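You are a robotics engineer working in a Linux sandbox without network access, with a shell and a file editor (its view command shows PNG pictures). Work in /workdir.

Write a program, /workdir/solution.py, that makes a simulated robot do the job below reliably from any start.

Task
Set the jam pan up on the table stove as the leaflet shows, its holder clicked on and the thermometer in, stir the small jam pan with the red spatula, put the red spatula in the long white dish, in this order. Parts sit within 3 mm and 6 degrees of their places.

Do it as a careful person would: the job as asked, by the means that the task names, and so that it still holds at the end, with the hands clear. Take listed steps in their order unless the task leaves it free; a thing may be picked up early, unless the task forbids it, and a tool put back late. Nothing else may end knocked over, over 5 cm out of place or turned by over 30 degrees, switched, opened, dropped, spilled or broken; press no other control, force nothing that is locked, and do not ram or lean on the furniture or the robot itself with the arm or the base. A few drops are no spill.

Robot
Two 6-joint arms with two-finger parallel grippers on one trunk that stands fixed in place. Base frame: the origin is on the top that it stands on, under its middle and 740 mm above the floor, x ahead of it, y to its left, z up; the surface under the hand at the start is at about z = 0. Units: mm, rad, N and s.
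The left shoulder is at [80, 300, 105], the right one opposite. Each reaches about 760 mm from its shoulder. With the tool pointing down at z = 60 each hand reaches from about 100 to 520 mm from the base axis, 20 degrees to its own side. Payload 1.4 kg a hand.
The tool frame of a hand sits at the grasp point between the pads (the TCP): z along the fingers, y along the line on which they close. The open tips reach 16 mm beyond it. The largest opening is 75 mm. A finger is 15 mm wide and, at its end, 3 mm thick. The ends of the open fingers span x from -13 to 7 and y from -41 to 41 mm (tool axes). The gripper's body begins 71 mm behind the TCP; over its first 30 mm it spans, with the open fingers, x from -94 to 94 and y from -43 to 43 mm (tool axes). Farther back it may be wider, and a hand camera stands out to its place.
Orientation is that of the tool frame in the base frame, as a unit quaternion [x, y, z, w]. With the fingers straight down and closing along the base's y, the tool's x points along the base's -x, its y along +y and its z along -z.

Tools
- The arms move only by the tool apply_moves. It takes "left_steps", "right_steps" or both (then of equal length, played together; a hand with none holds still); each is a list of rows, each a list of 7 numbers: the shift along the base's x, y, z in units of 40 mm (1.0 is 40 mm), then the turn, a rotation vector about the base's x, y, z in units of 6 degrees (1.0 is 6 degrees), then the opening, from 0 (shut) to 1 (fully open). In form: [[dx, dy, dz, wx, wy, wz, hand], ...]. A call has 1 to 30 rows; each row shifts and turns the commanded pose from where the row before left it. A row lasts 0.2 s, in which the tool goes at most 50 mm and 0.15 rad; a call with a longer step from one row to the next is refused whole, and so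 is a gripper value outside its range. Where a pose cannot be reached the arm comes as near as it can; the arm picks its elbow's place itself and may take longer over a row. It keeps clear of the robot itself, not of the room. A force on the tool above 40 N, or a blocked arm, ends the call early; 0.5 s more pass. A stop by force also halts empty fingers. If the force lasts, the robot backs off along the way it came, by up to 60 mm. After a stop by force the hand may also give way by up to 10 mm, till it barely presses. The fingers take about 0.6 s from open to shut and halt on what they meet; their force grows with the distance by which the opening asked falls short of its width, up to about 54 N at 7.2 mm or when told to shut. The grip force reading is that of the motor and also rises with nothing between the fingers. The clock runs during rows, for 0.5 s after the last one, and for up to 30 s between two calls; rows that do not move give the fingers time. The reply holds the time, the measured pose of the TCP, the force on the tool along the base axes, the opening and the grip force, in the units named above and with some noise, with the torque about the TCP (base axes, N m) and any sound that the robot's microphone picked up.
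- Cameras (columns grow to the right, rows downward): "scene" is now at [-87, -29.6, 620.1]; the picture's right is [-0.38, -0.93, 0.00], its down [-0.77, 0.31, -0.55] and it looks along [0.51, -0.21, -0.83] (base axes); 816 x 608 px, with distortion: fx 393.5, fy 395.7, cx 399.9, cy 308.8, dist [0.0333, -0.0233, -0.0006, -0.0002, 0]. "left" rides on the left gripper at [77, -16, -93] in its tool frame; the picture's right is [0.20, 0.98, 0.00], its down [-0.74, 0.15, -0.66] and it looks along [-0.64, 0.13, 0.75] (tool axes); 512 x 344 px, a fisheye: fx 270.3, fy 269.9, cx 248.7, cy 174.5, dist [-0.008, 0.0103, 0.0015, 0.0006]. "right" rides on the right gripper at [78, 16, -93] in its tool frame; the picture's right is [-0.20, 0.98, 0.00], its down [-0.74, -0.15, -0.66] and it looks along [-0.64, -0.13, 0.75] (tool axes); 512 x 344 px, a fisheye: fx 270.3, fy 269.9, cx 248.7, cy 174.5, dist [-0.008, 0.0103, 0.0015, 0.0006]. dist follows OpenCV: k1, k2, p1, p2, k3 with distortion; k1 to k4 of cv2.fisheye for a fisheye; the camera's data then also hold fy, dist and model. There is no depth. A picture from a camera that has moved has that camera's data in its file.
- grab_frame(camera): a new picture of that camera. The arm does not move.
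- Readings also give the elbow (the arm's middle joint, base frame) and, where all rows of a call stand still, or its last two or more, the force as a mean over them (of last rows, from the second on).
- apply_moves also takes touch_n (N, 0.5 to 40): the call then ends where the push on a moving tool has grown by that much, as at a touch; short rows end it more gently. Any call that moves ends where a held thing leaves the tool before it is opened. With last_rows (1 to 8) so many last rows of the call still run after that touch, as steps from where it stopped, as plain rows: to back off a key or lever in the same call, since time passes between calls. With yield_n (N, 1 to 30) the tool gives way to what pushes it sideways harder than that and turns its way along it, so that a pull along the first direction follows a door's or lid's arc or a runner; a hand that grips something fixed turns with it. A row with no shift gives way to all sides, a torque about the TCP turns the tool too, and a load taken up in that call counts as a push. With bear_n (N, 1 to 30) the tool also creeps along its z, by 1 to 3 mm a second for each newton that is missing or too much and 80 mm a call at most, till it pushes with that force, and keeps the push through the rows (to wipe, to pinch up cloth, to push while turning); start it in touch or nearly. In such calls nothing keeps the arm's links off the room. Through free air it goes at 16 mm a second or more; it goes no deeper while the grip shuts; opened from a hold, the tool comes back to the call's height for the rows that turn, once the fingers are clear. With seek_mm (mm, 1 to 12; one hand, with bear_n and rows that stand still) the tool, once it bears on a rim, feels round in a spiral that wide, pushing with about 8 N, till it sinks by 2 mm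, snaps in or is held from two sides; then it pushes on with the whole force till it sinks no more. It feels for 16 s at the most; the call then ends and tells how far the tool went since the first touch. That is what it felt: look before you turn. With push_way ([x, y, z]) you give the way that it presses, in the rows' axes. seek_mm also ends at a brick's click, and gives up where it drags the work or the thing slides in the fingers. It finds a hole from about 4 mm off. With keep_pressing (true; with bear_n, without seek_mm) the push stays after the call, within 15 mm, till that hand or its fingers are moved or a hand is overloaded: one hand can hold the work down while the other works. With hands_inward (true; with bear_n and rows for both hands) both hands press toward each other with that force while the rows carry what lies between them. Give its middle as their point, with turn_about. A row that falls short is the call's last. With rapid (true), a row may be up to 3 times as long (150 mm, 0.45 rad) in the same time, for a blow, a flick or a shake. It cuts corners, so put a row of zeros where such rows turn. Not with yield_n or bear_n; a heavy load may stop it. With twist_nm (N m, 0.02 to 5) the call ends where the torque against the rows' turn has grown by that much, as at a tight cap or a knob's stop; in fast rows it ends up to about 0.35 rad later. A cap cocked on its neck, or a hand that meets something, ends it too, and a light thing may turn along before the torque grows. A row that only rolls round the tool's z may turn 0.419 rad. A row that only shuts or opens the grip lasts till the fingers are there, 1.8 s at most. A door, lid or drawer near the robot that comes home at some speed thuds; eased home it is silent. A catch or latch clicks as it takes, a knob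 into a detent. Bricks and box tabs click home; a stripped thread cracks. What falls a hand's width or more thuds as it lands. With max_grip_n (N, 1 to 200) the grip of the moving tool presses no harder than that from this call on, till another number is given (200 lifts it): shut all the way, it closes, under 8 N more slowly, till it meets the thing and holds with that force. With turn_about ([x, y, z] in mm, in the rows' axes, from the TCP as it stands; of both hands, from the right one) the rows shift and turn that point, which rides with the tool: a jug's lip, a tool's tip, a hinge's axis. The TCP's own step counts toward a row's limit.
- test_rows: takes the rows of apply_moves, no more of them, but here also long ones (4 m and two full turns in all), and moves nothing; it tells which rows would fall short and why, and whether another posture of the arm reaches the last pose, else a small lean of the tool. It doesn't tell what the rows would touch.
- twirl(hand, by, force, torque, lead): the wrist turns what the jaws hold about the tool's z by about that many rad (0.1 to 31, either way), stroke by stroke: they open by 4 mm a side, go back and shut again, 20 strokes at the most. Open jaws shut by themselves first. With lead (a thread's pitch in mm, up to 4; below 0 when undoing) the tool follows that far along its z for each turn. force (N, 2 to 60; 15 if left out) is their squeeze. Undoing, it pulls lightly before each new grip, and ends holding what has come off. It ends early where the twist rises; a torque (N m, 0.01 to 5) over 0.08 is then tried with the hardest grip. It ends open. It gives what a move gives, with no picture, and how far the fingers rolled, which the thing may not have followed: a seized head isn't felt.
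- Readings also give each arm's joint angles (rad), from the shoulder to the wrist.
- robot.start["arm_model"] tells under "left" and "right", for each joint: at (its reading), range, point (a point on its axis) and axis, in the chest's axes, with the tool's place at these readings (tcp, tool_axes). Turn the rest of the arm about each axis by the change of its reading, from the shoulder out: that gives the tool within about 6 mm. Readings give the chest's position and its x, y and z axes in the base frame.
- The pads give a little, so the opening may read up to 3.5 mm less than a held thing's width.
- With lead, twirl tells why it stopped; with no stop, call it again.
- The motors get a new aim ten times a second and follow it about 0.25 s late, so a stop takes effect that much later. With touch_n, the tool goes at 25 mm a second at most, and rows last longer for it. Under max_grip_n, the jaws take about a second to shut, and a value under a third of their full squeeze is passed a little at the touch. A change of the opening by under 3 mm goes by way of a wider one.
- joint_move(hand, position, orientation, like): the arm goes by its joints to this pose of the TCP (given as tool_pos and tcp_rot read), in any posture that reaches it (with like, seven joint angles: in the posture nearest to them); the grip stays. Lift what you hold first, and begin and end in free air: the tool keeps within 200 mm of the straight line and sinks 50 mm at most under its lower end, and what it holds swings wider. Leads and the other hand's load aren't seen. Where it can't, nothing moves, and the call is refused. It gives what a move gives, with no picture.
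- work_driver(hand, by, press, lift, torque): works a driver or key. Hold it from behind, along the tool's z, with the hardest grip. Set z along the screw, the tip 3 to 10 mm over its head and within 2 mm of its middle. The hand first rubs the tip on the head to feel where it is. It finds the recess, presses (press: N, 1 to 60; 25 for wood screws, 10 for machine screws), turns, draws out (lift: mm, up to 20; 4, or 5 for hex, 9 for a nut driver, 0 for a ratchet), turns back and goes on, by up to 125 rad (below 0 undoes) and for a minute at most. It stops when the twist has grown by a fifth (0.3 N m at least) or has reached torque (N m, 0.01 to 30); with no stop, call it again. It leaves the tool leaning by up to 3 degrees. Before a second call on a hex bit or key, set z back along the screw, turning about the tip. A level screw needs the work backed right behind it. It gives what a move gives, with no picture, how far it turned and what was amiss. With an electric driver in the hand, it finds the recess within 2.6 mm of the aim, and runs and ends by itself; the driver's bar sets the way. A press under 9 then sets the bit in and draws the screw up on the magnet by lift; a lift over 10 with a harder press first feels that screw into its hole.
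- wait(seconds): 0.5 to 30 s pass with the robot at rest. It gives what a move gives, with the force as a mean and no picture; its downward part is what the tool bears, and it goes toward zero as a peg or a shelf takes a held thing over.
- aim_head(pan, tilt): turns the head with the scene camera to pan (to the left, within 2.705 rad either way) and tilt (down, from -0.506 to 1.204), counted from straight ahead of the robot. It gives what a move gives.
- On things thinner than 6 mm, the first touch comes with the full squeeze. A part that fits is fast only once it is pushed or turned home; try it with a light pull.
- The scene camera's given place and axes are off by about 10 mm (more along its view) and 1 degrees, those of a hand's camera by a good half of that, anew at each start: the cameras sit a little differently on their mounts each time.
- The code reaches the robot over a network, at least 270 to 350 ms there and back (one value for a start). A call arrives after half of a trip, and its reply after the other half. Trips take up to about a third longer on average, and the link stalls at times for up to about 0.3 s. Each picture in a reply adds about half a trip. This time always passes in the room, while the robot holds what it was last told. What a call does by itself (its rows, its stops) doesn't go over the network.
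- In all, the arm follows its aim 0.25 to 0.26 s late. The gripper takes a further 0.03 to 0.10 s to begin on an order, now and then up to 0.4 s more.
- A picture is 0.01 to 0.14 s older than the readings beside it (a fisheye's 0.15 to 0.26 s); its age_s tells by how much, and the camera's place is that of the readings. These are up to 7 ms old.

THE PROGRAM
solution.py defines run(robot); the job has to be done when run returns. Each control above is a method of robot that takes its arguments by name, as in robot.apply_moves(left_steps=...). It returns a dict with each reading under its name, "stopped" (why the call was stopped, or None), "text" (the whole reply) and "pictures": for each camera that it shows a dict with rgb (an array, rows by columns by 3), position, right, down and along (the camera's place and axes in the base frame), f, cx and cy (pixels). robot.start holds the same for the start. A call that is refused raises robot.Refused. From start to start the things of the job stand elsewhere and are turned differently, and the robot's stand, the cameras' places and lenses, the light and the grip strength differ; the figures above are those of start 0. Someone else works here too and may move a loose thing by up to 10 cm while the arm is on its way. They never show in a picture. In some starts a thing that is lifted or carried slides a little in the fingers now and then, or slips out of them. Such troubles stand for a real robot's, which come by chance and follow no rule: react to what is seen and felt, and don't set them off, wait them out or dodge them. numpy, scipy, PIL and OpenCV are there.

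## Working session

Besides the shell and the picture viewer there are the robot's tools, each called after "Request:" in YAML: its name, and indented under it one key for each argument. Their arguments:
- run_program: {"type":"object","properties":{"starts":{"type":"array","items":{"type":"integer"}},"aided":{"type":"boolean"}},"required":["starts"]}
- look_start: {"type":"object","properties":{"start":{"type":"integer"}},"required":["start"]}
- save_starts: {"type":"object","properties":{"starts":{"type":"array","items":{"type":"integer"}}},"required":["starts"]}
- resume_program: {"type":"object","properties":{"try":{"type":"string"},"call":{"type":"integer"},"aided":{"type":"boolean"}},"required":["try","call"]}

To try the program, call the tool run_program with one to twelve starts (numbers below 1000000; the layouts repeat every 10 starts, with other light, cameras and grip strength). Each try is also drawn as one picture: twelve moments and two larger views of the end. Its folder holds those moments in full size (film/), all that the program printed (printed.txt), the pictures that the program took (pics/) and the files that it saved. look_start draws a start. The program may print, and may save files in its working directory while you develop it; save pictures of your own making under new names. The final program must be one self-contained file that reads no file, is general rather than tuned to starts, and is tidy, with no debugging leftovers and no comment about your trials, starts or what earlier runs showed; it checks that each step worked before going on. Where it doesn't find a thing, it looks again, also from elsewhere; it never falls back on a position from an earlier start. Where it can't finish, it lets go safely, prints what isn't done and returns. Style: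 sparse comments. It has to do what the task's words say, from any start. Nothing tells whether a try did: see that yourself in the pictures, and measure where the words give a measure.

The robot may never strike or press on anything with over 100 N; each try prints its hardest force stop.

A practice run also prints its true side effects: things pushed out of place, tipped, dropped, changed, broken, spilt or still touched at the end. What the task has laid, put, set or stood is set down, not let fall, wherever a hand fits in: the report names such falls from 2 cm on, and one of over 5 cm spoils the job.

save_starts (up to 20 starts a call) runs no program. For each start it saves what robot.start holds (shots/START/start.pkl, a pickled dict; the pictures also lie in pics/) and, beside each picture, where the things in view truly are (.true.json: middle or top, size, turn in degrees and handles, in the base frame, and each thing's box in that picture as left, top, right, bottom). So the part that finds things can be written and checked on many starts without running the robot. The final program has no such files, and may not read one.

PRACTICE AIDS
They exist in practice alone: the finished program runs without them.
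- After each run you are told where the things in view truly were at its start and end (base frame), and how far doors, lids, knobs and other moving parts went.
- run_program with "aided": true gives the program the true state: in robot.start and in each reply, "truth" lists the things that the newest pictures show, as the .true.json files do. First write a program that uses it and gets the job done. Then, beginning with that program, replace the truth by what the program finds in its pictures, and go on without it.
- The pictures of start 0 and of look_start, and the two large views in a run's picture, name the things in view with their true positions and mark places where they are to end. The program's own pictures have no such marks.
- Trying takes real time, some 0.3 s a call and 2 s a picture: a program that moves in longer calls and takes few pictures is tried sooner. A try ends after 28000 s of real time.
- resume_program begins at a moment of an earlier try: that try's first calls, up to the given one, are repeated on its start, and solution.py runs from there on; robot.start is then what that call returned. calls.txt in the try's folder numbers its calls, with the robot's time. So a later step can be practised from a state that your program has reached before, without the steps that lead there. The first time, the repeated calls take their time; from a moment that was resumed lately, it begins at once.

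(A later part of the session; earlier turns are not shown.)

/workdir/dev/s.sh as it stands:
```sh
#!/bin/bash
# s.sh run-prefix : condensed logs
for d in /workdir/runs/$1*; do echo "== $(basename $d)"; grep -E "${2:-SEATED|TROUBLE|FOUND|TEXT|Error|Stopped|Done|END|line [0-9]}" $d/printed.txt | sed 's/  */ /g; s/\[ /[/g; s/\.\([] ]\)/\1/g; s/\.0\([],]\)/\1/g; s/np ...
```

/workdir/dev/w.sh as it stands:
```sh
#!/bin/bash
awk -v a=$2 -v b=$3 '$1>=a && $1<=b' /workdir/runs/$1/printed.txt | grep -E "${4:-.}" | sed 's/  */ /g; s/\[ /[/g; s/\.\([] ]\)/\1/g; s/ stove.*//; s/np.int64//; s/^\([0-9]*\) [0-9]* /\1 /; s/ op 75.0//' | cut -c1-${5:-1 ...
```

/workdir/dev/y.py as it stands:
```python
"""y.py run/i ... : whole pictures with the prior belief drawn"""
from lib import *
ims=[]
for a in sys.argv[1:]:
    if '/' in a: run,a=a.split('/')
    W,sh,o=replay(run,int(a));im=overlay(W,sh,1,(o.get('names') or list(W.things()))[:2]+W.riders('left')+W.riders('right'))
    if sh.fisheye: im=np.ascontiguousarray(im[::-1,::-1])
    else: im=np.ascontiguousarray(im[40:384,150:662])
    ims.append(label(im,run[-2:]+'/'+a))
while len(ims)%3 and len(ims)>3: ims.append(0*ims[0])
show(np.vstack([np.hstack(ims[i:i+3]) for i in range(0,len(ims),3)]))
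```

Request:
run_program:
  starts: [53,57,59,66,102,115,1238,2344,34561,456780]

```text
start 53: the program ran to its end; ended at 590 s after 307 calls; force stops 0; side effects: none; picture: runs/021_start53/film.png
truly, at the start (base frame, mm): table stove middle [254.0, 44.0, 36.0], turned 174.0 degrees; brass burner crown middle [355.0, -200.0, 18.0], turned -20.0 degrees; small burner lid middle [450.0, -201.0, 20.0], turned 180.0 degrees; pan support middle [300.0, 322.0, 32.0], turned -91.0 degrees; small jam pan middle [476.0, 386.0, 48.0], turned -91.0 degrees; sugar thermometer middle [362.0, -380.0, 28.0], turned -90.0 degrees; thermometer holder middle [247.0, -200.0, 40.0], turned -90.0 degrees; red spatula middle [354.0, -295.0, 28.0], turned -90.0 degrees; stove dish top [595.0, -330.0, 4.0], turned -90.0 degrees; tool board middle [364.0, -280.0, 20.0], turned -90.0 degrees; pan board middle [385.0, 363.0, 5.0], turned -91.0 degrees; long white dish middle [595.0, -330.0, 8.0], turned -90.0 degrees; checked tea towel middle [330.0, -528.0, 26.0], its own corners [[342.0, -460.0, 1.0], [235.0, -494.0, 1.0], [270.0, -588.0, 1.0], [355.0, -480.0, 38.0]], 21% lying open; blue t-shirt middle [354.0, 610.0, 32.0], its own corners (two of the hem, then the upper outer ends) [[350.0, 689.0, 1.0], [358.0, 617.0, 1.0], [256.0, 561.0, 1.0], [431.0, 665.0, 1.0]], the middle of its top edge [332.0, 526.0, 5.0], 20% lying open; table stove leaflet middle [670.0, 45.0, 133.0], turned -90.0 degrees; green jar cloth middle [628.0, 615.0, 15.0], its own corners [[594.0, 658.0, 3.0], [609.0, 524.0, 35.0], [683.0, 519.0, 10.0], [699.0, 663.0, 1.0]], 39% lying open
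truly, at the end (base frame, mm): table stove middle [254.0, 44.0, 36.0], turned 174.0 degrees; brass burner crown middle [254.0, 38.0, 64.0], turned 174.0 degrees; pan support middle [254.0, 40.0, 78.0], turned -96.0 degrees; small jam pan middle [254.0, 36.0, 130.0], turned 174.0 degrees; sugar thermometer middle [248.0, -23.0, 199.0], turned -6.0 degrees; thermometer holder middle [247.0, -28.0, 167.0], turned 174.0 degrees; red spatula middle [599.0, -328.0, 9.0], turned 0.0 degrees; stove dish top [595.0, -330.0, 4.0], turned -90.0 degrees; pan board middle [385.0, 363.0, 5.0], turned -91.0 degrees; tool board middle [364.0, -280.0, 20.0], turned -90.0 degrees; table stove leaflet middle [670.0, 45.0, 133.0], turned -90.0 degrees

start 57: the program ran to its end; ended at 499 s after 288 calls; force stops 0; side effects: none; picture: runs/021_start57/film.png
truly, at the start (base frame, mm): table stove middle [408.0, -271.0, 36.0], turned 99.0 degrees; brass burner crown middle [350.0, -506.0, 18.0], turned -25.0 degrees; small burner lid middle [445.0, -515.0, 20.0], turned 175.0 degrees; pan support middle [219.0, 59.0, 32.0], turned -104.0 degrees; small jam pan middle [489.0, 52.0, 48.0], turned 176.0 degrees; sugar thermometer middle [341.0, -686.0, 28.0], turned -95.0 degrees; thermometer holder middle [243.0, -496.0, 40.0], turned -95.0 degrees; red spatula middle [342.0, -601.0, 28.0], turned -95.0 degrees; stove dish top [595.0, -630.0, 4.0], turned -90.0 degrees; blue t-shirt middle [354.0, 310.0, 32.0], its own corners (two of the hem, then the upper outer ends) [[350.0, 389.0, 1.0], [358.0, 317.0, 1.0], [256.0, 261.0, 1.0], [431.0, 365.0, 1.0]], the middle of its top edge [332.0, 226.0, 5.0], 20% lying open; tool board middle [353.0, -587.0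, 20.0], turned -95.0 degrees; green jar cloth middle [628.0, 315.0, 15.0], its own corners [[594.0, 358.0, 3.0], [609.0, 224.0, 35.0], [683.0, 219.0, 10.0], [699.0, 363.0, 1.0]], 39% lying open; pan board middle [368.0, 58.0, 5.0], turned -92.0 degrees; checked tea towel middle [330.0, -828.0, 26.0], its own corners [[342.0, -760.0, 1.0], [235.0, -794.0, 1.0], [270.0, -888.0, 1.0], [355.0, -780.0, 38.0]], 21% lying open
truly, at the end (base frame, mm): table stove middle [408.0, -271.0, 36.0], turned 99.0 degrees; brass burner crown middle [401.0, -272.0, 64.0], turned 99.0 degrees; pan support middle [402.0, -271.0, 78.0], turned -171.0 degrees; small jam pan middle [399.0, -272.0, 130.0], turned 97.0 degrees; sugar thermometer middle [360.0, -691.0, 28.0], turned -94.0 degrees; thermometer holder middle [335.0, -281.0, 167.0], turned 98.0 degrees; red spatula middle [342.0, -601.0, 28.0], turned -95.0 degrees; stove dish top [595.0, -630.0, 4.0], turned -90.0 degrees; tool board middle [353.0, -587.0, 20.0], turned -95.0 degrees; checked tea towel middle [330.0, -828.0, 26.0], its own corners [[342.0, -760.0, 1.0], [235.0, -794.0, 1.0], [270.0, -888.0, 1.0], [355.0, -780.0, 38.0]], 21% lying open; pan board middle [368.0, 58.0, 5.0], turned -92.0 degrees; table stove leaflet middle [670.0, -255.0, 133.0], turned -90.0 degrees; long white dish middle [595.0, -630.0, 8.0], turned -90.0 degrees

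start 59: the program ran to its end; ended at 372 s after 220 calls; force stops 0; side effects: none; picture: runs/021_start59/film.png
truly, at the start (base frame, mm): table stove middle [376.0, -256.0, 36.0], turned -97.0 degrees; brass burner crown middle [365.0, -495.0, 18.0], turned -20.0 degrees; small burner lid middle [460.0, -495.0, 20.0], turned 180.0 degrees; pan support middle [241.0, 77.0, 32.0], turned -157.0 degrees; small jam pan middle [468.0, 75.0, 48.0], turned -91.0 degrees; sugar thermometer middle [373.0, -675.0, 28.0], turned -90.0 degrees; thermometer holder middle [257.0, -495.0, 40.0], turned -90.0 degrees; red spatula middle [365.0, -590.0, 28.0], turned -90.0 degrees; stove dish top [595.0, -630.0, 4.0], turned -90.0 degrees; blue t-shirt middle [353.0, 310.0, 32.0], its own corners (two of the hem, then the upper outer ends) [[350.0, 389.0, 1.0], [358.0, 317.0, 1.0], [256.0, 261.0, 1.0], [431.0, 365.0, 1.0]], the middle of its top edge [332.0, 226.0, 5.0], 20% lying open; green jar cloth middle [628.0, 315.0, 15.0], its own corners [[594.0, 358.0, 3.0], [609.0, 224.0, 35.0], [683.0, 219.0, 10.0], [699.0, 363.0, 1.0]], 39% lying open; pan board middle [376.0, 51.0, 5.0], turned -91.0 degrees; table stove leaflet middle [670.0, -227.0, 133.0], turned -89.0 degrees; tool board middle [375.0, -575.0, 20.0], turned -90.0 degrees; long white dish middle [595.0, -630.0, 8.0], turned -90.0 degrees
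truly, at the end (base frame, mm): table stove middle [376.0, -256.0, 36.0], turned -97.0 degrees; brass burner crown middle [381.0, -256.0, 64.0], turned -100.0 degrees; small burner lid middle [380.0, -257.0, 74.0], turned -144.0 degrees; pan support middle [382.0, -257.0, 78.0], turned 173.0 degrees; small jam pan middle [386.0, -257.0, 130.0], turned -96.0 degrees; sugar thermometer middle [418.0, -632.0, 15.0], turned -81.0 degrees; thermometer holder middle [450.0, -265.0, 167.0], turned -97.0 degrees; red spatula middle [365.0, -590.0, 28.0], turned -90.0 degrees; stove dish top [595.0, -630.0, 4.0], turned -90.0 degrees; pan board middle [376.0, 51.0, 5.0], turned -91.0 degrees; blue t-shirt middle [354.0, 310.0, 32.0], its own corners (two of the hem, then the upper outer ends) [[350.0, 389.0, 1.0], [358.0, 317.0, 1.0], [256.0, 261.0, 1.0], [431.0, 365.0, 1.0]], the middle of its top edge [332.0, 226.0, 5.0], 20% lying open; long white dish middle [595.0, -630.0, 8.0], turned -90.0 degrees; tool board middle [375.0, -575.0, 20.0], turned -90.0 degrees; green jar cloth middle [628.0, 315.0, 15.0], its own corners [[594.0, 358.0, 3.0], [609.0, 224.0, 35.0], [683.0, 219.0, 10.0], [699.0, 363.0, 1.0]], 39% lying open; table stove leaflet middle [670.0, -227.0, 133.0], turned -89.0 degrees; checked tea towel middle [330.0, -828.0, 26.0], its own corners [[342.0, -760.0, 1.0], [235.0, -794.0, 1.0], [270.0, -888.0, 1.0], [355.0, -780.0, 38.0]], 21% lying open

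start 66: the program ran to its end; ended at 612 s after 329 calls; force stops 0; side effects: none; picture: runs/021_start66/film.png
truly, at the start (base frame, mm): table stove middle [385.0, -279.0, 36.0], turned -81.0 degrees; brass burner crown middle [357.0, -496.0, 18.0], turned -22.0 degrees; small burner lid middle [452.0, -499.0, 20.0], turned 178.0 degrees; pan support middle [249.0, 91.0, 32.0], turned 14.0 degrees; small jam pan middle [481.0, 85.0, 48.0], turned -90.0 degrees; sugar thermometer middle [358.0, -676.0, 28.0], turned -92.0 degrees; thermometer holder middle [249.0, -493.0, 40.0], turned -92.0 degrees; red spatula middle [354.0, -591.0, 28.0], turned -92.0 degrees; stove dish top [595.0, -630.0, 4.0], turned -90.0 degrees; blue t-shirt middle [353.0, 310.0, 32.0], its own corners (two of the hem, then the upper outer ends) [[350.0, 389.0, 1.0], [358.0, 317.0, 1.0], [256.0, 261.0, 1.0], [431.0, 365.0, 1.0]], the middle of its top edge [332.0, 226.0, 5.0], 20% lying open; tool board middle [364.0, -576.0, 20.0], turned -92.0 degrees; green jar cloth middle [628.0, 315.0, 15.0], its own corners [[594.0, 358.0, 3.0], [609.0, 224.0, 35.0], [683.0, 219.0, 10.0], [699.0, 363.0, 1.0]], 39% lying open; pan board middle [390.0, 60.0, 5.0], turned -90.0 degrees; checked tea towel middle [330.0, -828.0, 26.0], its own corners [[342.0, -760.0, 1.0], [235.0, -794.0, 1.0], [270.0, -888.0, 1.0], [355.0, -780.0, 38.0]], 21% lying open
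truly, at the end (base frame, mm): table stove middle [385.0, -279.0, 36.0], turned -81.0 degrees; pan support middle [392.0, -278.0, 78.0], turned -81.0 degrees; small jam pan middle [395.0, -279.0, 130.0], turned -82.0 degrees; sugar thermometer middle [453.0, -269.0, 199.0], turned -83.0 degrees; thermometer holder middle [459.0, -269.0, 167.0], turned -82.0 degrees; red spatula middle [598.0, -629.0, 9.0], turned -1.0 degrees; stove dish top [595.0, -630.0, 4.0], turned -90.0 degrees; blue t-shirt middle [354.0, 310.0, 32.0], its own corners (two of the hem, then the upper outer ends) [[350.0, 389.0, 1.0], [358.0, 317.0, 1.0], [256.0, 261.0, 1.0], [431.0, 365.0, 1.0]], the middle of its top edge [332.0, 226.0, 5.0], 20% lying open; pan board middle [390.0, 60.0, 5.0], turned -90.0 degrees; green jar cloth middle [628.0, 315.0, 15.0], its own corners [[594.0, 358.0, 3.0], [609.0, 224.0, 35.0], [683.0, 219.0, 10.0], [699.0, 363.0, 1.0]], 39% lying open; tool board middle [364.0, -577.0, 20.0], turned -92.0 degrees

start 102: the program ran to its end; ended at 527 s after 333 calls; force stops 0; side effects: stove spatula is still touched; picture: runs/021_start102/film.png
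truly, at the start (base frame, mm): table stove middle [310.0, -268.0, 36.0], turned 170.0 degrees; brass burner crown middle [361.0, -506.0, 18.0], turned -19.0 degrees; small burner lid middle [456.0, -505.0, 20.0], turned -179.0 degrees; pan support middle [229.0, 80.0, 32.0], turned -77.0 degrees; small jam pan middle [455.0, 82.0, 48.0], turned -92.0 degrees; sugar thermometer middle [371.0, -686.0, 28.0], turned -89.0 degrees; thermometer holder middle [253.0, -508.0, 40.0], turned -89.0 degrees; red spatula middle [363.0, -601.0, 28.0], turned -89.0 degrees; stove dish top [595.0, -630.0, 4.0], turned -90.0 degrees; blue t-shirt middle [354.0, 310.0, 32.0], its own corners (two of the hem, then the upper outer ends) [[350.0, 389.0, 1.0], [358.0, 317.0, 1.0], [256.0, 261.0, 1.0], [431.0, 365.0, 1.0]], the middle of its top edge [332.0, 226.0, 5.0], 20% lying open; green jar cloth middle [628.0, 315.0, 15.0], its own corners [[594.0, 358.0, 3.0], [609.0, 224.0, 35.0], [683.0, 219.0, 10.0], [699.0, 363.0, 1.0]], 39% lying open; pan board middle [363.0, 59.0, 5.0], turned -92.0 degrees; table stove leaflet middle [670.0, -255.0, 133.0], turned -90.0 degrees; tool board middle [372.0, -586.0, 20.0], turned -89.0 degrees; long white dish middle [595.0, -630.0, 8.0], turned -90.0 degrees
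truly, at the end (base frame, mm): table stove middle [310.0, -268.0, 36.0], turned 170.0 degrees; brass burner crown middle [308.0, -274.0, 64.0], turned 173.0 degrees; small burner lid middle [308.0, -274.0, 74.0], turned -145.0 degrees; pan support middle [310.0, -274.0, 78.0], turned -100.0 degrees; small jam pan middle [309.0, -276.0, 130.0], turned 171.0 degrees; sugar thermometer middle [371.0, -686.0, 28.0], turned -88.0 degrees; thermometer holder middle [298.0, -340.0, 167.0], turned 170.0 degrees; red spatula middle [397.0, -577.0, 18.0], turned 126.0 degrees; stove dish top [595.0, -630.0, 4.0], turned -90.0 degrees; tool board middle [372.0, -586.0, 20.0], turned -89.0 degrees; checked tea towel middle [330.0, -828.0, 26.0], its own corners [[342.0, -760.0, 1.0], [235.0, -794.0, 1.0], [270.0, -888.0, 1.0], [355.0, -780.0, 38.0]], 21% lying open; pan board middle [363.0, 59.0, 5.0], turned -92.0 degrees; long white dish middle [595.0, -630.0, 8.0], turned -90.0 degrees; table stove leaflet middle [670.0, -255.0, 133.0], turned -90.0 degrees; blue t-shirt middle [354.0, 310.0, 32.0], its own corners (two of the hem, then the upper outer ends) [[350.0, 389.0, 1.0], [358.0, 317.0, 1.0], [256.0, 261.0, 1.0], [431.0, 365.0, 1.0]], the middle of its top edge [332.0, 226.0, 5.0], 20% lying open

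start 115: the program ran to its end; ended at 548 s after 291 calls; force stops 0; side effects: none; picture: runs/021_start115/film.png
truly, at the start (base frame, mm): table stove middle [274.0, 56.0, 36.0], turned 92.0 degrees; brass burner crown middle [346.0, -202.0, 18.0], turned -18.0 degrees; small burner lid middle [441.0, -198.0, 20.0], turned -178.0 degrees; pan support middle [301.0, 314.0, 32.0], turned -92.0 degrees; small jam pan middle [478.0, 377.0, 48.0], turned -92.0 degrees; sugar thermometer middle [360.0, -381.0, 28.0], turned -88.0 degrees; thermometer holder middle [238.0, -206.0, 40.0], turned -88.0 degrees; red spatula middle [349.0, -297.0, 28.0], turned -88.0 degrees; stove dish top [595.0, -330.0, 4.0], turned -90.0 degrees; tool board middle [359.0, -281.0, 20.0], turned -88.0 degrees; pan board middle [386.0, 354.0, 5.0], turned -92.0 degrees; long white dish middle [595.0, -330.0, 8.0], turned -90.0 degrees; checked tea towel middle [330.0, -528.0, 26.0], its own corners [[342.0, -460.0, 1.0], [235.0, -494.0, 1.0], [270.0, -588.0, 1.0], [355.0, -480.0, 38.0]], 21% lying open; blue t-shirt middle [354.0, 610.0, 32.0], its own corners (two of the hem, then the upper outer ends) [[350.0, 689.0, 1.0], [358.0, 617.0, 1.0], [256.0, 561.0, 1.0], [431.0, 665.0, 1.0]], the middle of its top edge [332.0, 526.0, 5.0], 20% lying open; table stove leaflet middle [670.0, 45.0, 133.0], turned -90.0 degrees; green jar cloth middle [628.0, 615.0, 15.0], its own corners [[594.0, 658.0, 3.0], [609.0, 524.0, 35.0], [683.0, 519.0, 10.0], [699.0, 663.0, 1.0]], 39% lying open
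truly, at the end (base frame, mm): table stove middle [274.0, 56.0, 36.0], turned 92.0 degrees; brass burner crown middle [268.0, 57.0, 64.0], turned 95.0 degrees; pan support middle [268.0, 56.0, 78.0], turned -88.0 degrees; small jam pan middle [265.0, 57.0, 130.0], turned 92.0 degrees; sugar thermometer middle [206.0, 54.0, 199.0], turned -90.0 degrees; thermometer holder middle [200.0, 54.0, 167.0], turned 91.0 degrees; red spatula middle [599.0, -325.0, 9.0], turned 1.0 degrees; stove dish top [595.0, -330.0, 4.0], turned -90.0 degrees; pan board middle [386.0, 354.0, 5.0], turned -92.0 degrees; tool board middle [359.0, -281.0, 20.0], turned -88.0 degrees; blue t-shirt middle [354.0, 610.0, 32.0], its own corners (two of the hem, then the upper outer ends) [[350.0, 689.0, 1.0], [358.0, 617.0, 1.0], [256.0, 561.0, 1.0], [431.0, 665.0, 1.0]], the middle of its top edge [332.0, 526.0, 5.0], 20% lying open; checked tea towel middle [330.0, -528.0, 26.0], its own corners [[342.0, -460.0, 1.0], [235.0, -494.0, 1.0], [270.0, -588.0, 1.0], [355.0, -480.0, 38.0]], 21% lying open; long white dish middle [595.0, -330.0, 8.0], turned -90.0 degrees

start 1238: the program ran to its end; ended at 809 s after 436 calls; force stops 0; side effects: none; picture: runs/021_start1238/film.png
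truly, at the start (base frame, mm): table stove middle [305.0, -264.0, 36.0], turned 15.0 degrees; brass burner crown middle [365.0, -495.0, 18.0], turned -20.0 degrees; small burner lid middle [460.0, -495.0, 20.0], turned 180.0 degrees; pan support middle [244.0, 44.0, 32.0], turned -110.0 degrees; small jam pan middle [454.0, 80.0, 48.0], turned -91.0 degrees; sugar thermometer middle [373.0, -675.0, 28.0], turned -90.0 degrees; thermometer holder middle [257.0, -495.0, 40.0], turned -90.0 degrees; red spatula middle [365.0, -590.0, 28.0], turned -90.0 degrees; stove dish top [595.0, -630.0, 4.0], turned -90.0 degrees; blue t-shirt middle [354.0, 310.0, 32.0], its own corners (two of the hem, then the upper outer ends) [[350.0, 389.0, 1.0], [358.0, 317.0, 1.0], [256.0, 261.0, 1.0], [431.0, 365.0, 1.0]], the middle of its top edge [332.0, 226.0, 5.0], 20% lying open; tool board middle [375.0, -575.0, 20.0], turned -90.0 degrees; green jar cloth middle [628.0, 315.0, 15.0], its own corners [[594.0, 358.0, 3.0], [609.0, 224.0, 35.0], [683.0, 219.0, 10.0], [699.0, 363.0, 1.0]], 39% lying open; pan board middle [363.0, 57.0, 5.0], turned -91.0 degrees; checked tea towel middle [330.0, -828.0, 26.0], its own corners [[342.0, -760.0, 1.0], [235.0, -794.0, 1.0], [270.0, -888.0, 1.0], [355.0, -780.0, 38.0]], 21% lying open
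truly, at the end (base frame, mm): table stove middle [305.0, -264.0, 36.0], turned 15.0 degrees; pan support middle [304.0, -258.0, 78.0], turned -165.0 degrees; small jam pan middle [303.0, -254.0, 130.0], turned 14.0 degrees; sugar thermometer middle [289.0, -197.0, 199.0], turned 13.0 degrees; thermometer holder middle [287.0, -192.0, 167.0], turned 13.0 degrees; red spatula middle [597.0, -637.0, 9.0], turned -1.0 degrees; stove dish top [595.0, -630.0, 4.0], turned -90.0 degrees; pan board middle [363.0, 57.0, 5.0], turned -91.0 degrees; blue t-shirt middle [354.0, 310.0, 32.0], its own corners (two of the hem, then the upper outer ends) [[350.0, 389.0, 1.0], [358.0, 317.0, 1.0], [256.0, 261.0, 1.0], [431.0, 365.0, 1.0]], the middle of its top edge [332.0, 226.0, 5.0], 20% lying open

start 2344: the program ran to its end; ended at 612 s after 328 calls; force stops 0; side effects: none; picture: runs/021_start2344/film.png
truly, at the start (base frame, mm): table stove middle [383.0, -242.0, 36.0], turned -75.0 degrees; brass burner crown middle [363.0, -504.0, 18.0], turned -19.0 degrees; small burner lid middle [458.0, -503.0, 20.0], turned -179.0 degrees; pan support middle [253.0, 75.0, 32.0], turned 9.0 degrees; small jam pan middle [481.0, 85.0, 48.0], turned -90.0 degrees; sugar thermometer middle [372.0, -684.0, 28.0], turned -89.0 degrees; thermometer holder middle [255.0, -505.0, 40.0], turned -89.0 degrees; red spatula middle [364.0, -599.0, 28.0], turned -89.0 degrees; stove dish top [595.0, -630.0, 4.0], turned -90.0 degrees; blue t-shirt middle [353.0, 310.0, 32.0], its own corners (two of the hem, then the upper outer ends) [[350.0, 389.0, 1.0], [358.0, 317.0, 1.0], [256.0, 261.0, 1.0], [431.0, 365.0, 1.0]], the middle of its top edge [332.0,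 226.0, 5.0], 20% lying open; tool board middle [374.0, -584.0, 20.0], turned -89.0 degrees; green jar cloth middle [628.0, 315.0, 15.0], its own corners [[594.0, 358.0, 3.0], [609.0, 224.0, 35.0], [683.0, 219.0, 10.0], [699.0, 363.0, 1.0]], 39% lying open; pan board middle [390.0, 60.0, 5.0], turned -90.0 degrees; checked tea towel middle [330.0, -828.0, 26.0], its own corners [[342.0, -760.0, 1.0], [235.0, -794.0, 1.0], [270.0, -888.0, 1.0], [355.0, -780.0, 38.0]], 21% lying open
truly, at the end (base frame, mm): table stove middle [383.0, -242.0, 36.0], turned -75.0 degrees; pan support middle [390.0, -240.0, 78.0], turned -75.0 degrees; small jam pan middle [395.0, -240.0, 130.0], turned -76.0 degrees; sugar thermometer middle [452.0, -226.0, 199.0], turned -75.0 degrees; thermometer holder middle [457.0, -224.0, 167.0], turned -75.0 degrees; red spatula middle [597.0, -630.0, 9.0], turned -1.0 degrees; stove dish top [595.0, -630.0, 4.0], turned -90.0 degrees; pan board middle [390.0, 60.0, 5.0], turned -90.0 degrees; blue t-shirt middle [354.0, 310.0, 32.0], its own corners (two of the hem, then the upper outer ends) [[350.0, 389.0, 1.0], [358.0, 317.0, 1.0], [256.0, 261.0, 1.0], [431.0, 365.0, 1.0]], the middle of its top edge [332.0, 226.0, 5.0], 20% lying open

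start 34561: the program ran to its end; ended at 508 s after 291 calls; force stops 0; side effects: none; picture: runs/021_start34561/film.png
truly, at the start (base frame, mm): table stove middle [273.0, 44.0, 36.0], turned 166.0 degrees; brass burner crown middle [347.0, -210.0, 18.0], turned -17.0 degrees; small burner lid middle [442.0, -206.0, 20.0], turned -177.0 degrees; pan support middle [257.0, 362.0, 32.0], turned 128.0 degrees; small jam pan middle [481.0, 385.0, 48.0], turned -90.0 degrees; sugar thermometer middle [362.0, -390.0, 28.0], turned -87.0 degrees; thermometer holder middle [239.0, -215.0, 40.0], turned -87.0 degrees; red spatula middle [351.0, -305.0, 28.0], turned -87.0 degrees; stove dish top [595.0, -330.0, 4.0], turned -90.0 degrees; tool board middle [360.0, -290.0, 20.0], turned -87.0 degrees; pan board middle [390.0, 360.0, 5.0], turned -90.0 degrees; long white dish middle [595.0, -330.0, 8.0], turned -90.0 degrees; checked tea towel middle [330.0, -528.0, 26.0], its own corners [[342.0, -460.0, 1.0], [235.0, -494.0, 1.0], [270.0, -588.0, 1.0], [355.0, -480.0, 38.0]], 21% lying open; blue t-shirt middle [354.0, 610.0, 32.0], its own corners (two of the hem, then the upper outer ends) [[350.0, 689.0, 1.0], [358.0, 617.0, 1.0], [256.0, 561.0, 1.0], [431.0, 665.0, 1.0]], the middle of its top edge [332.0, 526.0, 5.0], 20% lying open; table stove leaflet middle [670.0, 45.0, 133.0], turned -90.0 degrees; green jar cloth middle [628.0, 615.0, 15.0], its own corners [[594.0, 658.0, 3.0], [609.0, 524.0, 35.0], [683.0, 519.0, 10.0], [699.0, 663.0, 1.0]], 39% lying open
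truly, at the end (base frame, mm): table stove middle [273.0, 44.0, 36.0], turned 166.0 degrees; pan support middle [270.0, 40.0, 78.0], turned 77.0 degrees; small jam pan middle [272.0, 35.0, 130.0], turned 168.0 degrees; sugar thermometer middle [261.0, -22.0, 199.0], turned -12.0 degrees; thermometer holder middle [259.0, -28.0, 167.0], turned 168.0 degrees; red spatula middle [596.0, -327.0, 9.0], turned 0.0 degrees; stove dish top [595.0, -330.0, 4.0], turned -90.0 degrees; pan board middle [390.0, 360.0, 5.0], turned -90.0 degrees; blue t-shirt middle [354.0, 610.0, 32.0], its own corners (two of the hem, then the upper outer ends) [[350.0, 689.0, 1.0], [358.0, 617.0, 1.0], [256.0, 561.0, 1.0], [431.0, 665.0, 1.0]], the middle of its top edge [332.0, 526.0, 5.0], 20% lying open

start 456780: the program ran to its end; ended at 909 s after 504 calls; force stops 0; side effects: none; picture: runs/021_start456780/film.png
truly, at the start (base frame, mm): table stove middle [329.0, -255.0, 36.0], turned 99.0 degrees; brass burner crown middle [354.0, -507.0, 18.0], turned -18.0 degrees; small burner lid middle [449.0, -503.0, 20.0], turned -178.0 degrees; pan support middle [218.0, 33.0, 32.0], turned -51.0 degrees; small jam pan middle [471.0, 72.0, 48.0], turned -91.0 degrees; sugar thermometer middle [368.0, -687.0, 28.0], turned -88.0 degrees; thermometer holder middle [246.0, -511.0, 40.0], turned -88.0 degrees; red spatula middle [358.0, -602.0, 28.0], turned -88.0 degrees; stove dish top [595.0, -630.0, 4.0], turned -90.0 degrees; blue t-shirt middle [354.0, 310.0, 32.0], its own corners (two of the hem, then the upper outer ends) [[350.0, 389.0, 1.0], [358.0, 317.0, 1.0], [256.0, 261.0, 1.0], [431.0, 365.0, 1.0]], the middle of its top edge [332.0, 226.0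, 5.0], 20% lying open; tool board middle [367.0, -587.0, 20.0], turned -88.0 degrees; green jar cloth middle [628.0, 315.0, 15.0], its own corners [[594.0, 358.0, 3.0], [609.0, 224.0, 35.0], [683.0, 219.0, 10.0], [699.0, 363.0, 1.0]], 39% lying open; pan board middle [379.0, 49.0, 5.0], turned -91.0 degrees; checked tea towel middle [330.0, -828.0, 26.0], its own corners [[342.0, -760.0, 1.0], [235.0, -794.0, 1.0], [270.0, -888.0, 1.0], [355.0, -780.0, 38.0]], 21% lying open
truly, at the end (base frame, mm): table stove middle [329.0, -255.0, 36.0], turned 99.0 degrees; pan support middle [323.0, -255.0, 78.0], turned -82.0 degrees; small jam pan middle [320.0, -257.0, 130.0], turned 100.0 degrees; sugar thermometer middle [263.0, -267.0, 199.0], turned -79.0 degrees; thermometer holder middle [257.0, -269.0, 167.0], turned 100.0 degrees; red spatula middle [597.0, -628.0, 9.0], turned 1.0 degrees; stove dish top [595.0, -630.0, 4.0], turned -90.0 degrees; pan board middle [379.0, 49.0, 5.0], turned -91.0 degrees; blue t-shirt middle [354.0, 310.0, 32.0], its own corners (two of the hem, then the upper outer ends) [[350.0, 389.0, 1.0], [358.0, 317.0, 1.0], [256.0, 261.0, 1.0], [431.0, 365.0, 1.0]], the middle of its top edge [332.0, 226.0, 5.0], 20% lying open; tool board middle [376.0, -592.0, 20.0], turned -88.0 degrees; checked tea towel middle [330.0, -828.0, 26.0], its own corners [[342.0, -760.0, 1.0], [235.0, -794.0, 1.0], [270.0, -888.0, 1.0], [355.0, -780.0, 38.0]], 21% lying open; long white dish middle [595.0, -630.0, 8.0], turned -90.0 degrees
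```

```bash
cd /workdir && dev/s.sh 021 "SEATED.*False|TROUBLE|FOUND|TEXT|Error|Stopped|line [0-9]" | grep -v "heard: snap$"
```

```text
== 021_start102
205 TROUBLE the fingers missed the thermometer
220 TROUBLE the fingers missed the thermometer
233 TROUBLE the fingers missed the thermometer
246 TROUBLE the fingers missed the thermometer
282 TROUBLE the thermometer is not where it was
285 FOUND thermometer [479.7 -501.8 26.4 -50.2 -92.5 91.7]
Stopped because the right hand does not settle Not done: seat the thermometer, stir the jam, put the spatula in the dish, check the end state, take the hands away.
== 021_start115
== 021_start1238
363 pan False [-3.9 0.8 -0.2] [0.1 0.1 3.8] 
== 021_start2344
== 021_start34561
== 021_start456780
118 TEXT stopped in row 13 (right hand): the held thing left the tool; the commanded pose is now the measured one stopped in row 13 (right hand): the held thing left the 
118 TROUBLE the right arm stopped in row 13 (right hand): the held thing left the tool; the commanded pose is now the measured one
123 FOUND pan [420.6 30.1 11.1 -0.4 -0 -146.9]
173 TEXT None right hand out of reach, approached as far as the arm can: row 1 (row 1: the arm can't take that pose from this posture; short by 0.0 mm and 0.052 rad)
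177 pan False [0.2 -3.1 0.2] [-0.3 -0 1.4] 
184 pan False [0.4 -3.3 -0.1] [0 0 1.4] 
184 TROUBLE the pan does not sit right
295 TROUBLE the fingers missed the thermometer
307 TROUBLE the fingers missed the thermometer
317 TROUBLE the thermometer has moved between the fingers
344 TROUBLE the thermometer is not where it was
347 FOUND thermometer [285.1 -697 24.5 -69.8 67.9 -66.5]
== 021_start53
23 TROUBLE the crown has moved between the fingers
182 pan False [-0.1 -2.1 -0.3] [-0.1 -0 0.8] 
== 021_start57
218 TEXT stopped in row 6 (right hand): the held thing left the tool; the commanded pose is now the measured one stopped in row 6 (right hand): the held thing left the to
218 TROUBLE the right arm stopped in row 6 (right hand): the held thing left the tool; the commanded pose is now the measured one
223 FOUND thermometer [422.3 -694.6 26.4 -70.2 -68.1 63.6]
239 TROUBLE the fingers missed the thermometer
251 TROUBLE the fingers missed the thermometer
263 TROUBLE the fingers missed the thermometer
275 TROUBLE the fingers missed the thermometer
Stopped because the fingers missed the thermometer Not done: seat the thermometer, stir the jam, put the spatula in the dish, check the end state, take the hands away.
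== 021_start59
100 TEXT stopped in row 7 (right hand): the held thing left the tool; the commanded pose is now the measured one stopped in row 7 (right hand): the held thing left the to
100 TROUBLE the right arm stopped in row 7 (right hand): the held thing left the tool; the commanded pose is now the measured one
105 FOUND pan [459 80 10.4 -0.1 0.8 -94.4]
215 TEXT stopped in row 9 (right hand): the held thing left the tool; the commanded pose is now the measured one stopped in row 9 (right hand): the held thing left the to
215 TROUBLE the right arm stopped in row 9 (right hand): the held thing left the tool; the commanded pose is now the measured one
220 FOUND thermometer [621.3 -487.7 19.5 17.9 -126.1 120 ]
220 TROUBLE no grasp brings the thermometer to its place
Stopped because no grasp brings the thermometer to its place Not done: seat the thermometer, stir the jam, put the spatula in the dish, check the end state, take the hand
== 021_start66
```

```bash
cd /workdir && dev/w.sh 021_start57 208 241; echo; dev/w.sh 021_start59 95 108;  dev/w.sh 021_start59 210 221; echo; dev/w.sh 021_start456780 114 124; cd dev; python y.py 021_start57/$(grep -m1 '^22[4-9].*see#' ../runs/021_start57/printed.txt | sed 's/.*see#\([0-9]*\).*/\1/')
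```

```text
208 go l 9 [355 -89 273] off [0.5 -0 3.6] F [5 -2 2] op 75.1
209 see#89 left pan 0.78/0.88 d2.5
210 see#90 scene pan 0.86/0.96 d0.3
210 SEATED pan True [-1 0.6 -0.2] [-0 -0.1 -1.4] 
210 STATE thermometer cpu 86
210 PLAN thermometer ('take', 'right', (19))
211 go r 20 [301 -679 83] off [0.2 1.6 0.2] F [-2 6 -2] op 51.1
212 see#91 right therm 1.34/0.94 d1.9
213 go r 4 [312 -682 56] off [1.1 -1.3 1.3] F [-1 -1 1] op 51.1
214 see#92 right therm 1.26/1.00 d1.4
214 steer 2 calls [0.7 0.6 1.3 -0.4 -0.2 -0.5]
215 go r 3 [319 -682 30] off [-0.3 -0.2 -0.5] F [-0 -1 1] op 51.1
216 see#93 right therm 1.18/1.00 d1.4
216 steer 2 calls [-0.5 -0 0.8 -0.2 -0.3 -0.2]
217 grip right (0, 25) 27.4 20.6
218 TEXT stopped in row 6 (right hand): the held thing left the tool; the commanded pose is now the measured one stopped in row 6 
218 TROUBLE the right arm stopped in row 6 (right hand): the held thing left the tool; the commanded pose is now the measured one
219 grip right (0, 25) 0.0 40.5
220 grip right (75,) 75.1 0.1
223 see#96 scene therm --
223 see#96 left therm 1.14/0.39 d10.7
223 see#96 right therm 1.38/0.70 d0.9
223 FOUND thermometer [422.3 -694.6 26.4 -70.2 -68.1 63.6]
223 PLAN thermometer ('take', 'right', (194))
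224 go r 14 [246 -654 89] off [2 -0.2 -4.1] F [2 -6 1] op 51.1
225 go r 14 [206 -681 74] off [-0.1 -0.3 -0.7] F [1 -5 1] op 51.1
226 see#97 right therm --
227 see#98 scene therm 1.23/0.80 d3.6
228 go r 4 [222 -681 57] off [-0.5 -1.1 3.8] F [-1 -1 1] op 51.1
229 go r 1 [222 -680 53] off [0.1 0 0.7] F [-1 0 2] op 51.1
230 see#99 right therm --
231 see#100 scene therm 1.23/0.75 d0.4
231 steer 4 calls [-0.2 0.2 0.6 0.6 0.1 0 ]
232 go r 3 [234 -679 30] off [-0.7 1 -1.1] F [-0 1 2] op 51.1
233 go r 5 [235 -682 32] off [-0.1 -1.8 1 ] F [-1 5 0] op 51.1
234 go r 5 [234 -681 31] off [-0.4 -0.8 0.3] F [-1 5 -1] op 51.1
235 see#101 right therm --
236 see#102 scene therm 1.25/0.76 d0.2
236 steer 5 calls [0.2 -0.8 0.5 0.1 0 -0.2]
237 grip right (0, 25) 0.0 1.7
238 grip right (np.float64(48.7),) 48.5 0.0
239 go r 5 [214 -682 73] off [0.8 -1 1.2] F [0 -1 -2] op 48.5
239 TROUBLE the fingers missed the thermometer
239 PLAN thermometer ('take', 'right', (194))
240 go r 1 [208 -680 78] off [-0.3 1.3 -0.5] F [0 1 -3] op 50.7
241 see#103 right therm --

95 see#38 right pan 0.93/0.78 d0.9
95 steer 2 calls [0.1 1 0.2 0.2 -0.1 0.2]
96 go r 3 [393 115 70] off [1.7 -0 -0.7] F [-4 -6 -2] op 25.7
97 go r 5 [392 116 71] off [0.6 0.3 0.4] F [-4 -6 -2] op 25.7
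98 see#39 right pan 0.96/0.71 d0.6
98 steer 3 calls [0.4 0.8 0.4 -0 0 -0.3]
99 grip right (0, 200) 4.7 58.9
100 TEXT stopped in row 7 (right hand): the held thing left the tool; the commanded pose is now the measured one stopped in row 7 
100 TROUBLE the right arm stopped in row 7 (right hand): the held thing left the tool; the commanded pose is now the measured one
101 grip right (0, 200) 0.0 45.2
102 grip right (75,) 75.0 0.2
105 see#42 scene pan 0.86/0.58 d2.5
105 see#42 left pan 0.72/0.68 d0.2
105 see#42 right pan 1.11/0.47 d1.9
105 FOUND pan [459 80 10.4 -0.1 0.8 -94.4]
105 PLAN pan ('take', 'right', (27))
106 go r 2 [380 100 119] off [1.1 0.6 -0.9] F [4 4 1] op 24.8
107 see#43 right pan 0.90/0.85 d1.9
108 go r 4 [389 112 97] off [0.4 -0.2 2.7] F [-4 -7 -2] op 24.8
210 see#90 right therm 1.25/0.50 d0.4
210 steer 7 calls [-0.6 -0.4 -0.1 0.1 -0.1 0.3]
211 grip right (0, 25) 29.4 23.0
212 go r 5 [451 -671 59] off [-0.9 0.7 -1.6] F [-5 7 -4] op 29.4
213 see#91 right therm 1.17/0.44 d2.2
213 PLAN thermometer ('pass', 'right', (86))
214 go l 10 [390 174 120] off [-3.8 0.8 -2.1] F [0 0 2]
215 TEXT stopped in row 9 (right hand): the held thing left the tool; the commanded pose is now the measured one stopped in row 9 
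215 TROUBLE the right arm stopped in row 9 (right hand): the held thing left the tool; the commanded pose is now the measured one
216 grip right (0, 25) 0.0 25.4
217 grip right (75,) 74.7 0.1
220 see#94 scene therm 1.10/0.46 d10.6
220 see#94 left therm --
220 see#94 right therm 1.28/0.54 d10.2
220 FOUND thermometer [621.3 -487.7 19.5 17.9 -126.1 120 ]
220 TROUBLE no grasp brings the thermometer to its place
220 TROUBLE no grasp brings the thermometer to its place
220 TROUBLE no grasp brings the thermometer to its place
220 TROUBLE no grasp brings the thermometer to its place
220 END cpu 122

114 see#46 right pan 0.78/0.79 d1.1
114 steer 2 calls [-0.9 0.4 -0.7 0 0.2 -0 ]
115 grip right (0, 200) 4.3 53.7
116 go r 5 [388 66 93] off [-4.3 -5 -5.4] F [-8 -6 -10] op 4.3
117 see#47 right pan 0.93/0.75 d3.2
117 PLAN pan ('finish', 'right', (0))
118 TEXT stopped in row 13 (right hand): the held thing left the tool; the commanded pose is now the measured one stopped in row 1
118 TROUBLE the right arm stopped in row 13 (right hand): the held thing left the tool; the commanded pose is now the measured one
119 grip right (0, 200) 0.0 41.0
120 grip right (75,) 74.9 0.0
123 see#50 scene pan 0.76/0.81 d4.8
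123 see#50 left pan 0.68/1.00 d0.2
123 see#50 right pan 1.26/0.53 d3.2
123 FOUND pan [420.6 30.1 11.1 -0.4 -0 -146.9]
123 PLAN pan ('take', 'right', (67))
124 go r 5 [341 21 107] off [1.8 3 -13.2] F [3 5 1] op 24.8
```

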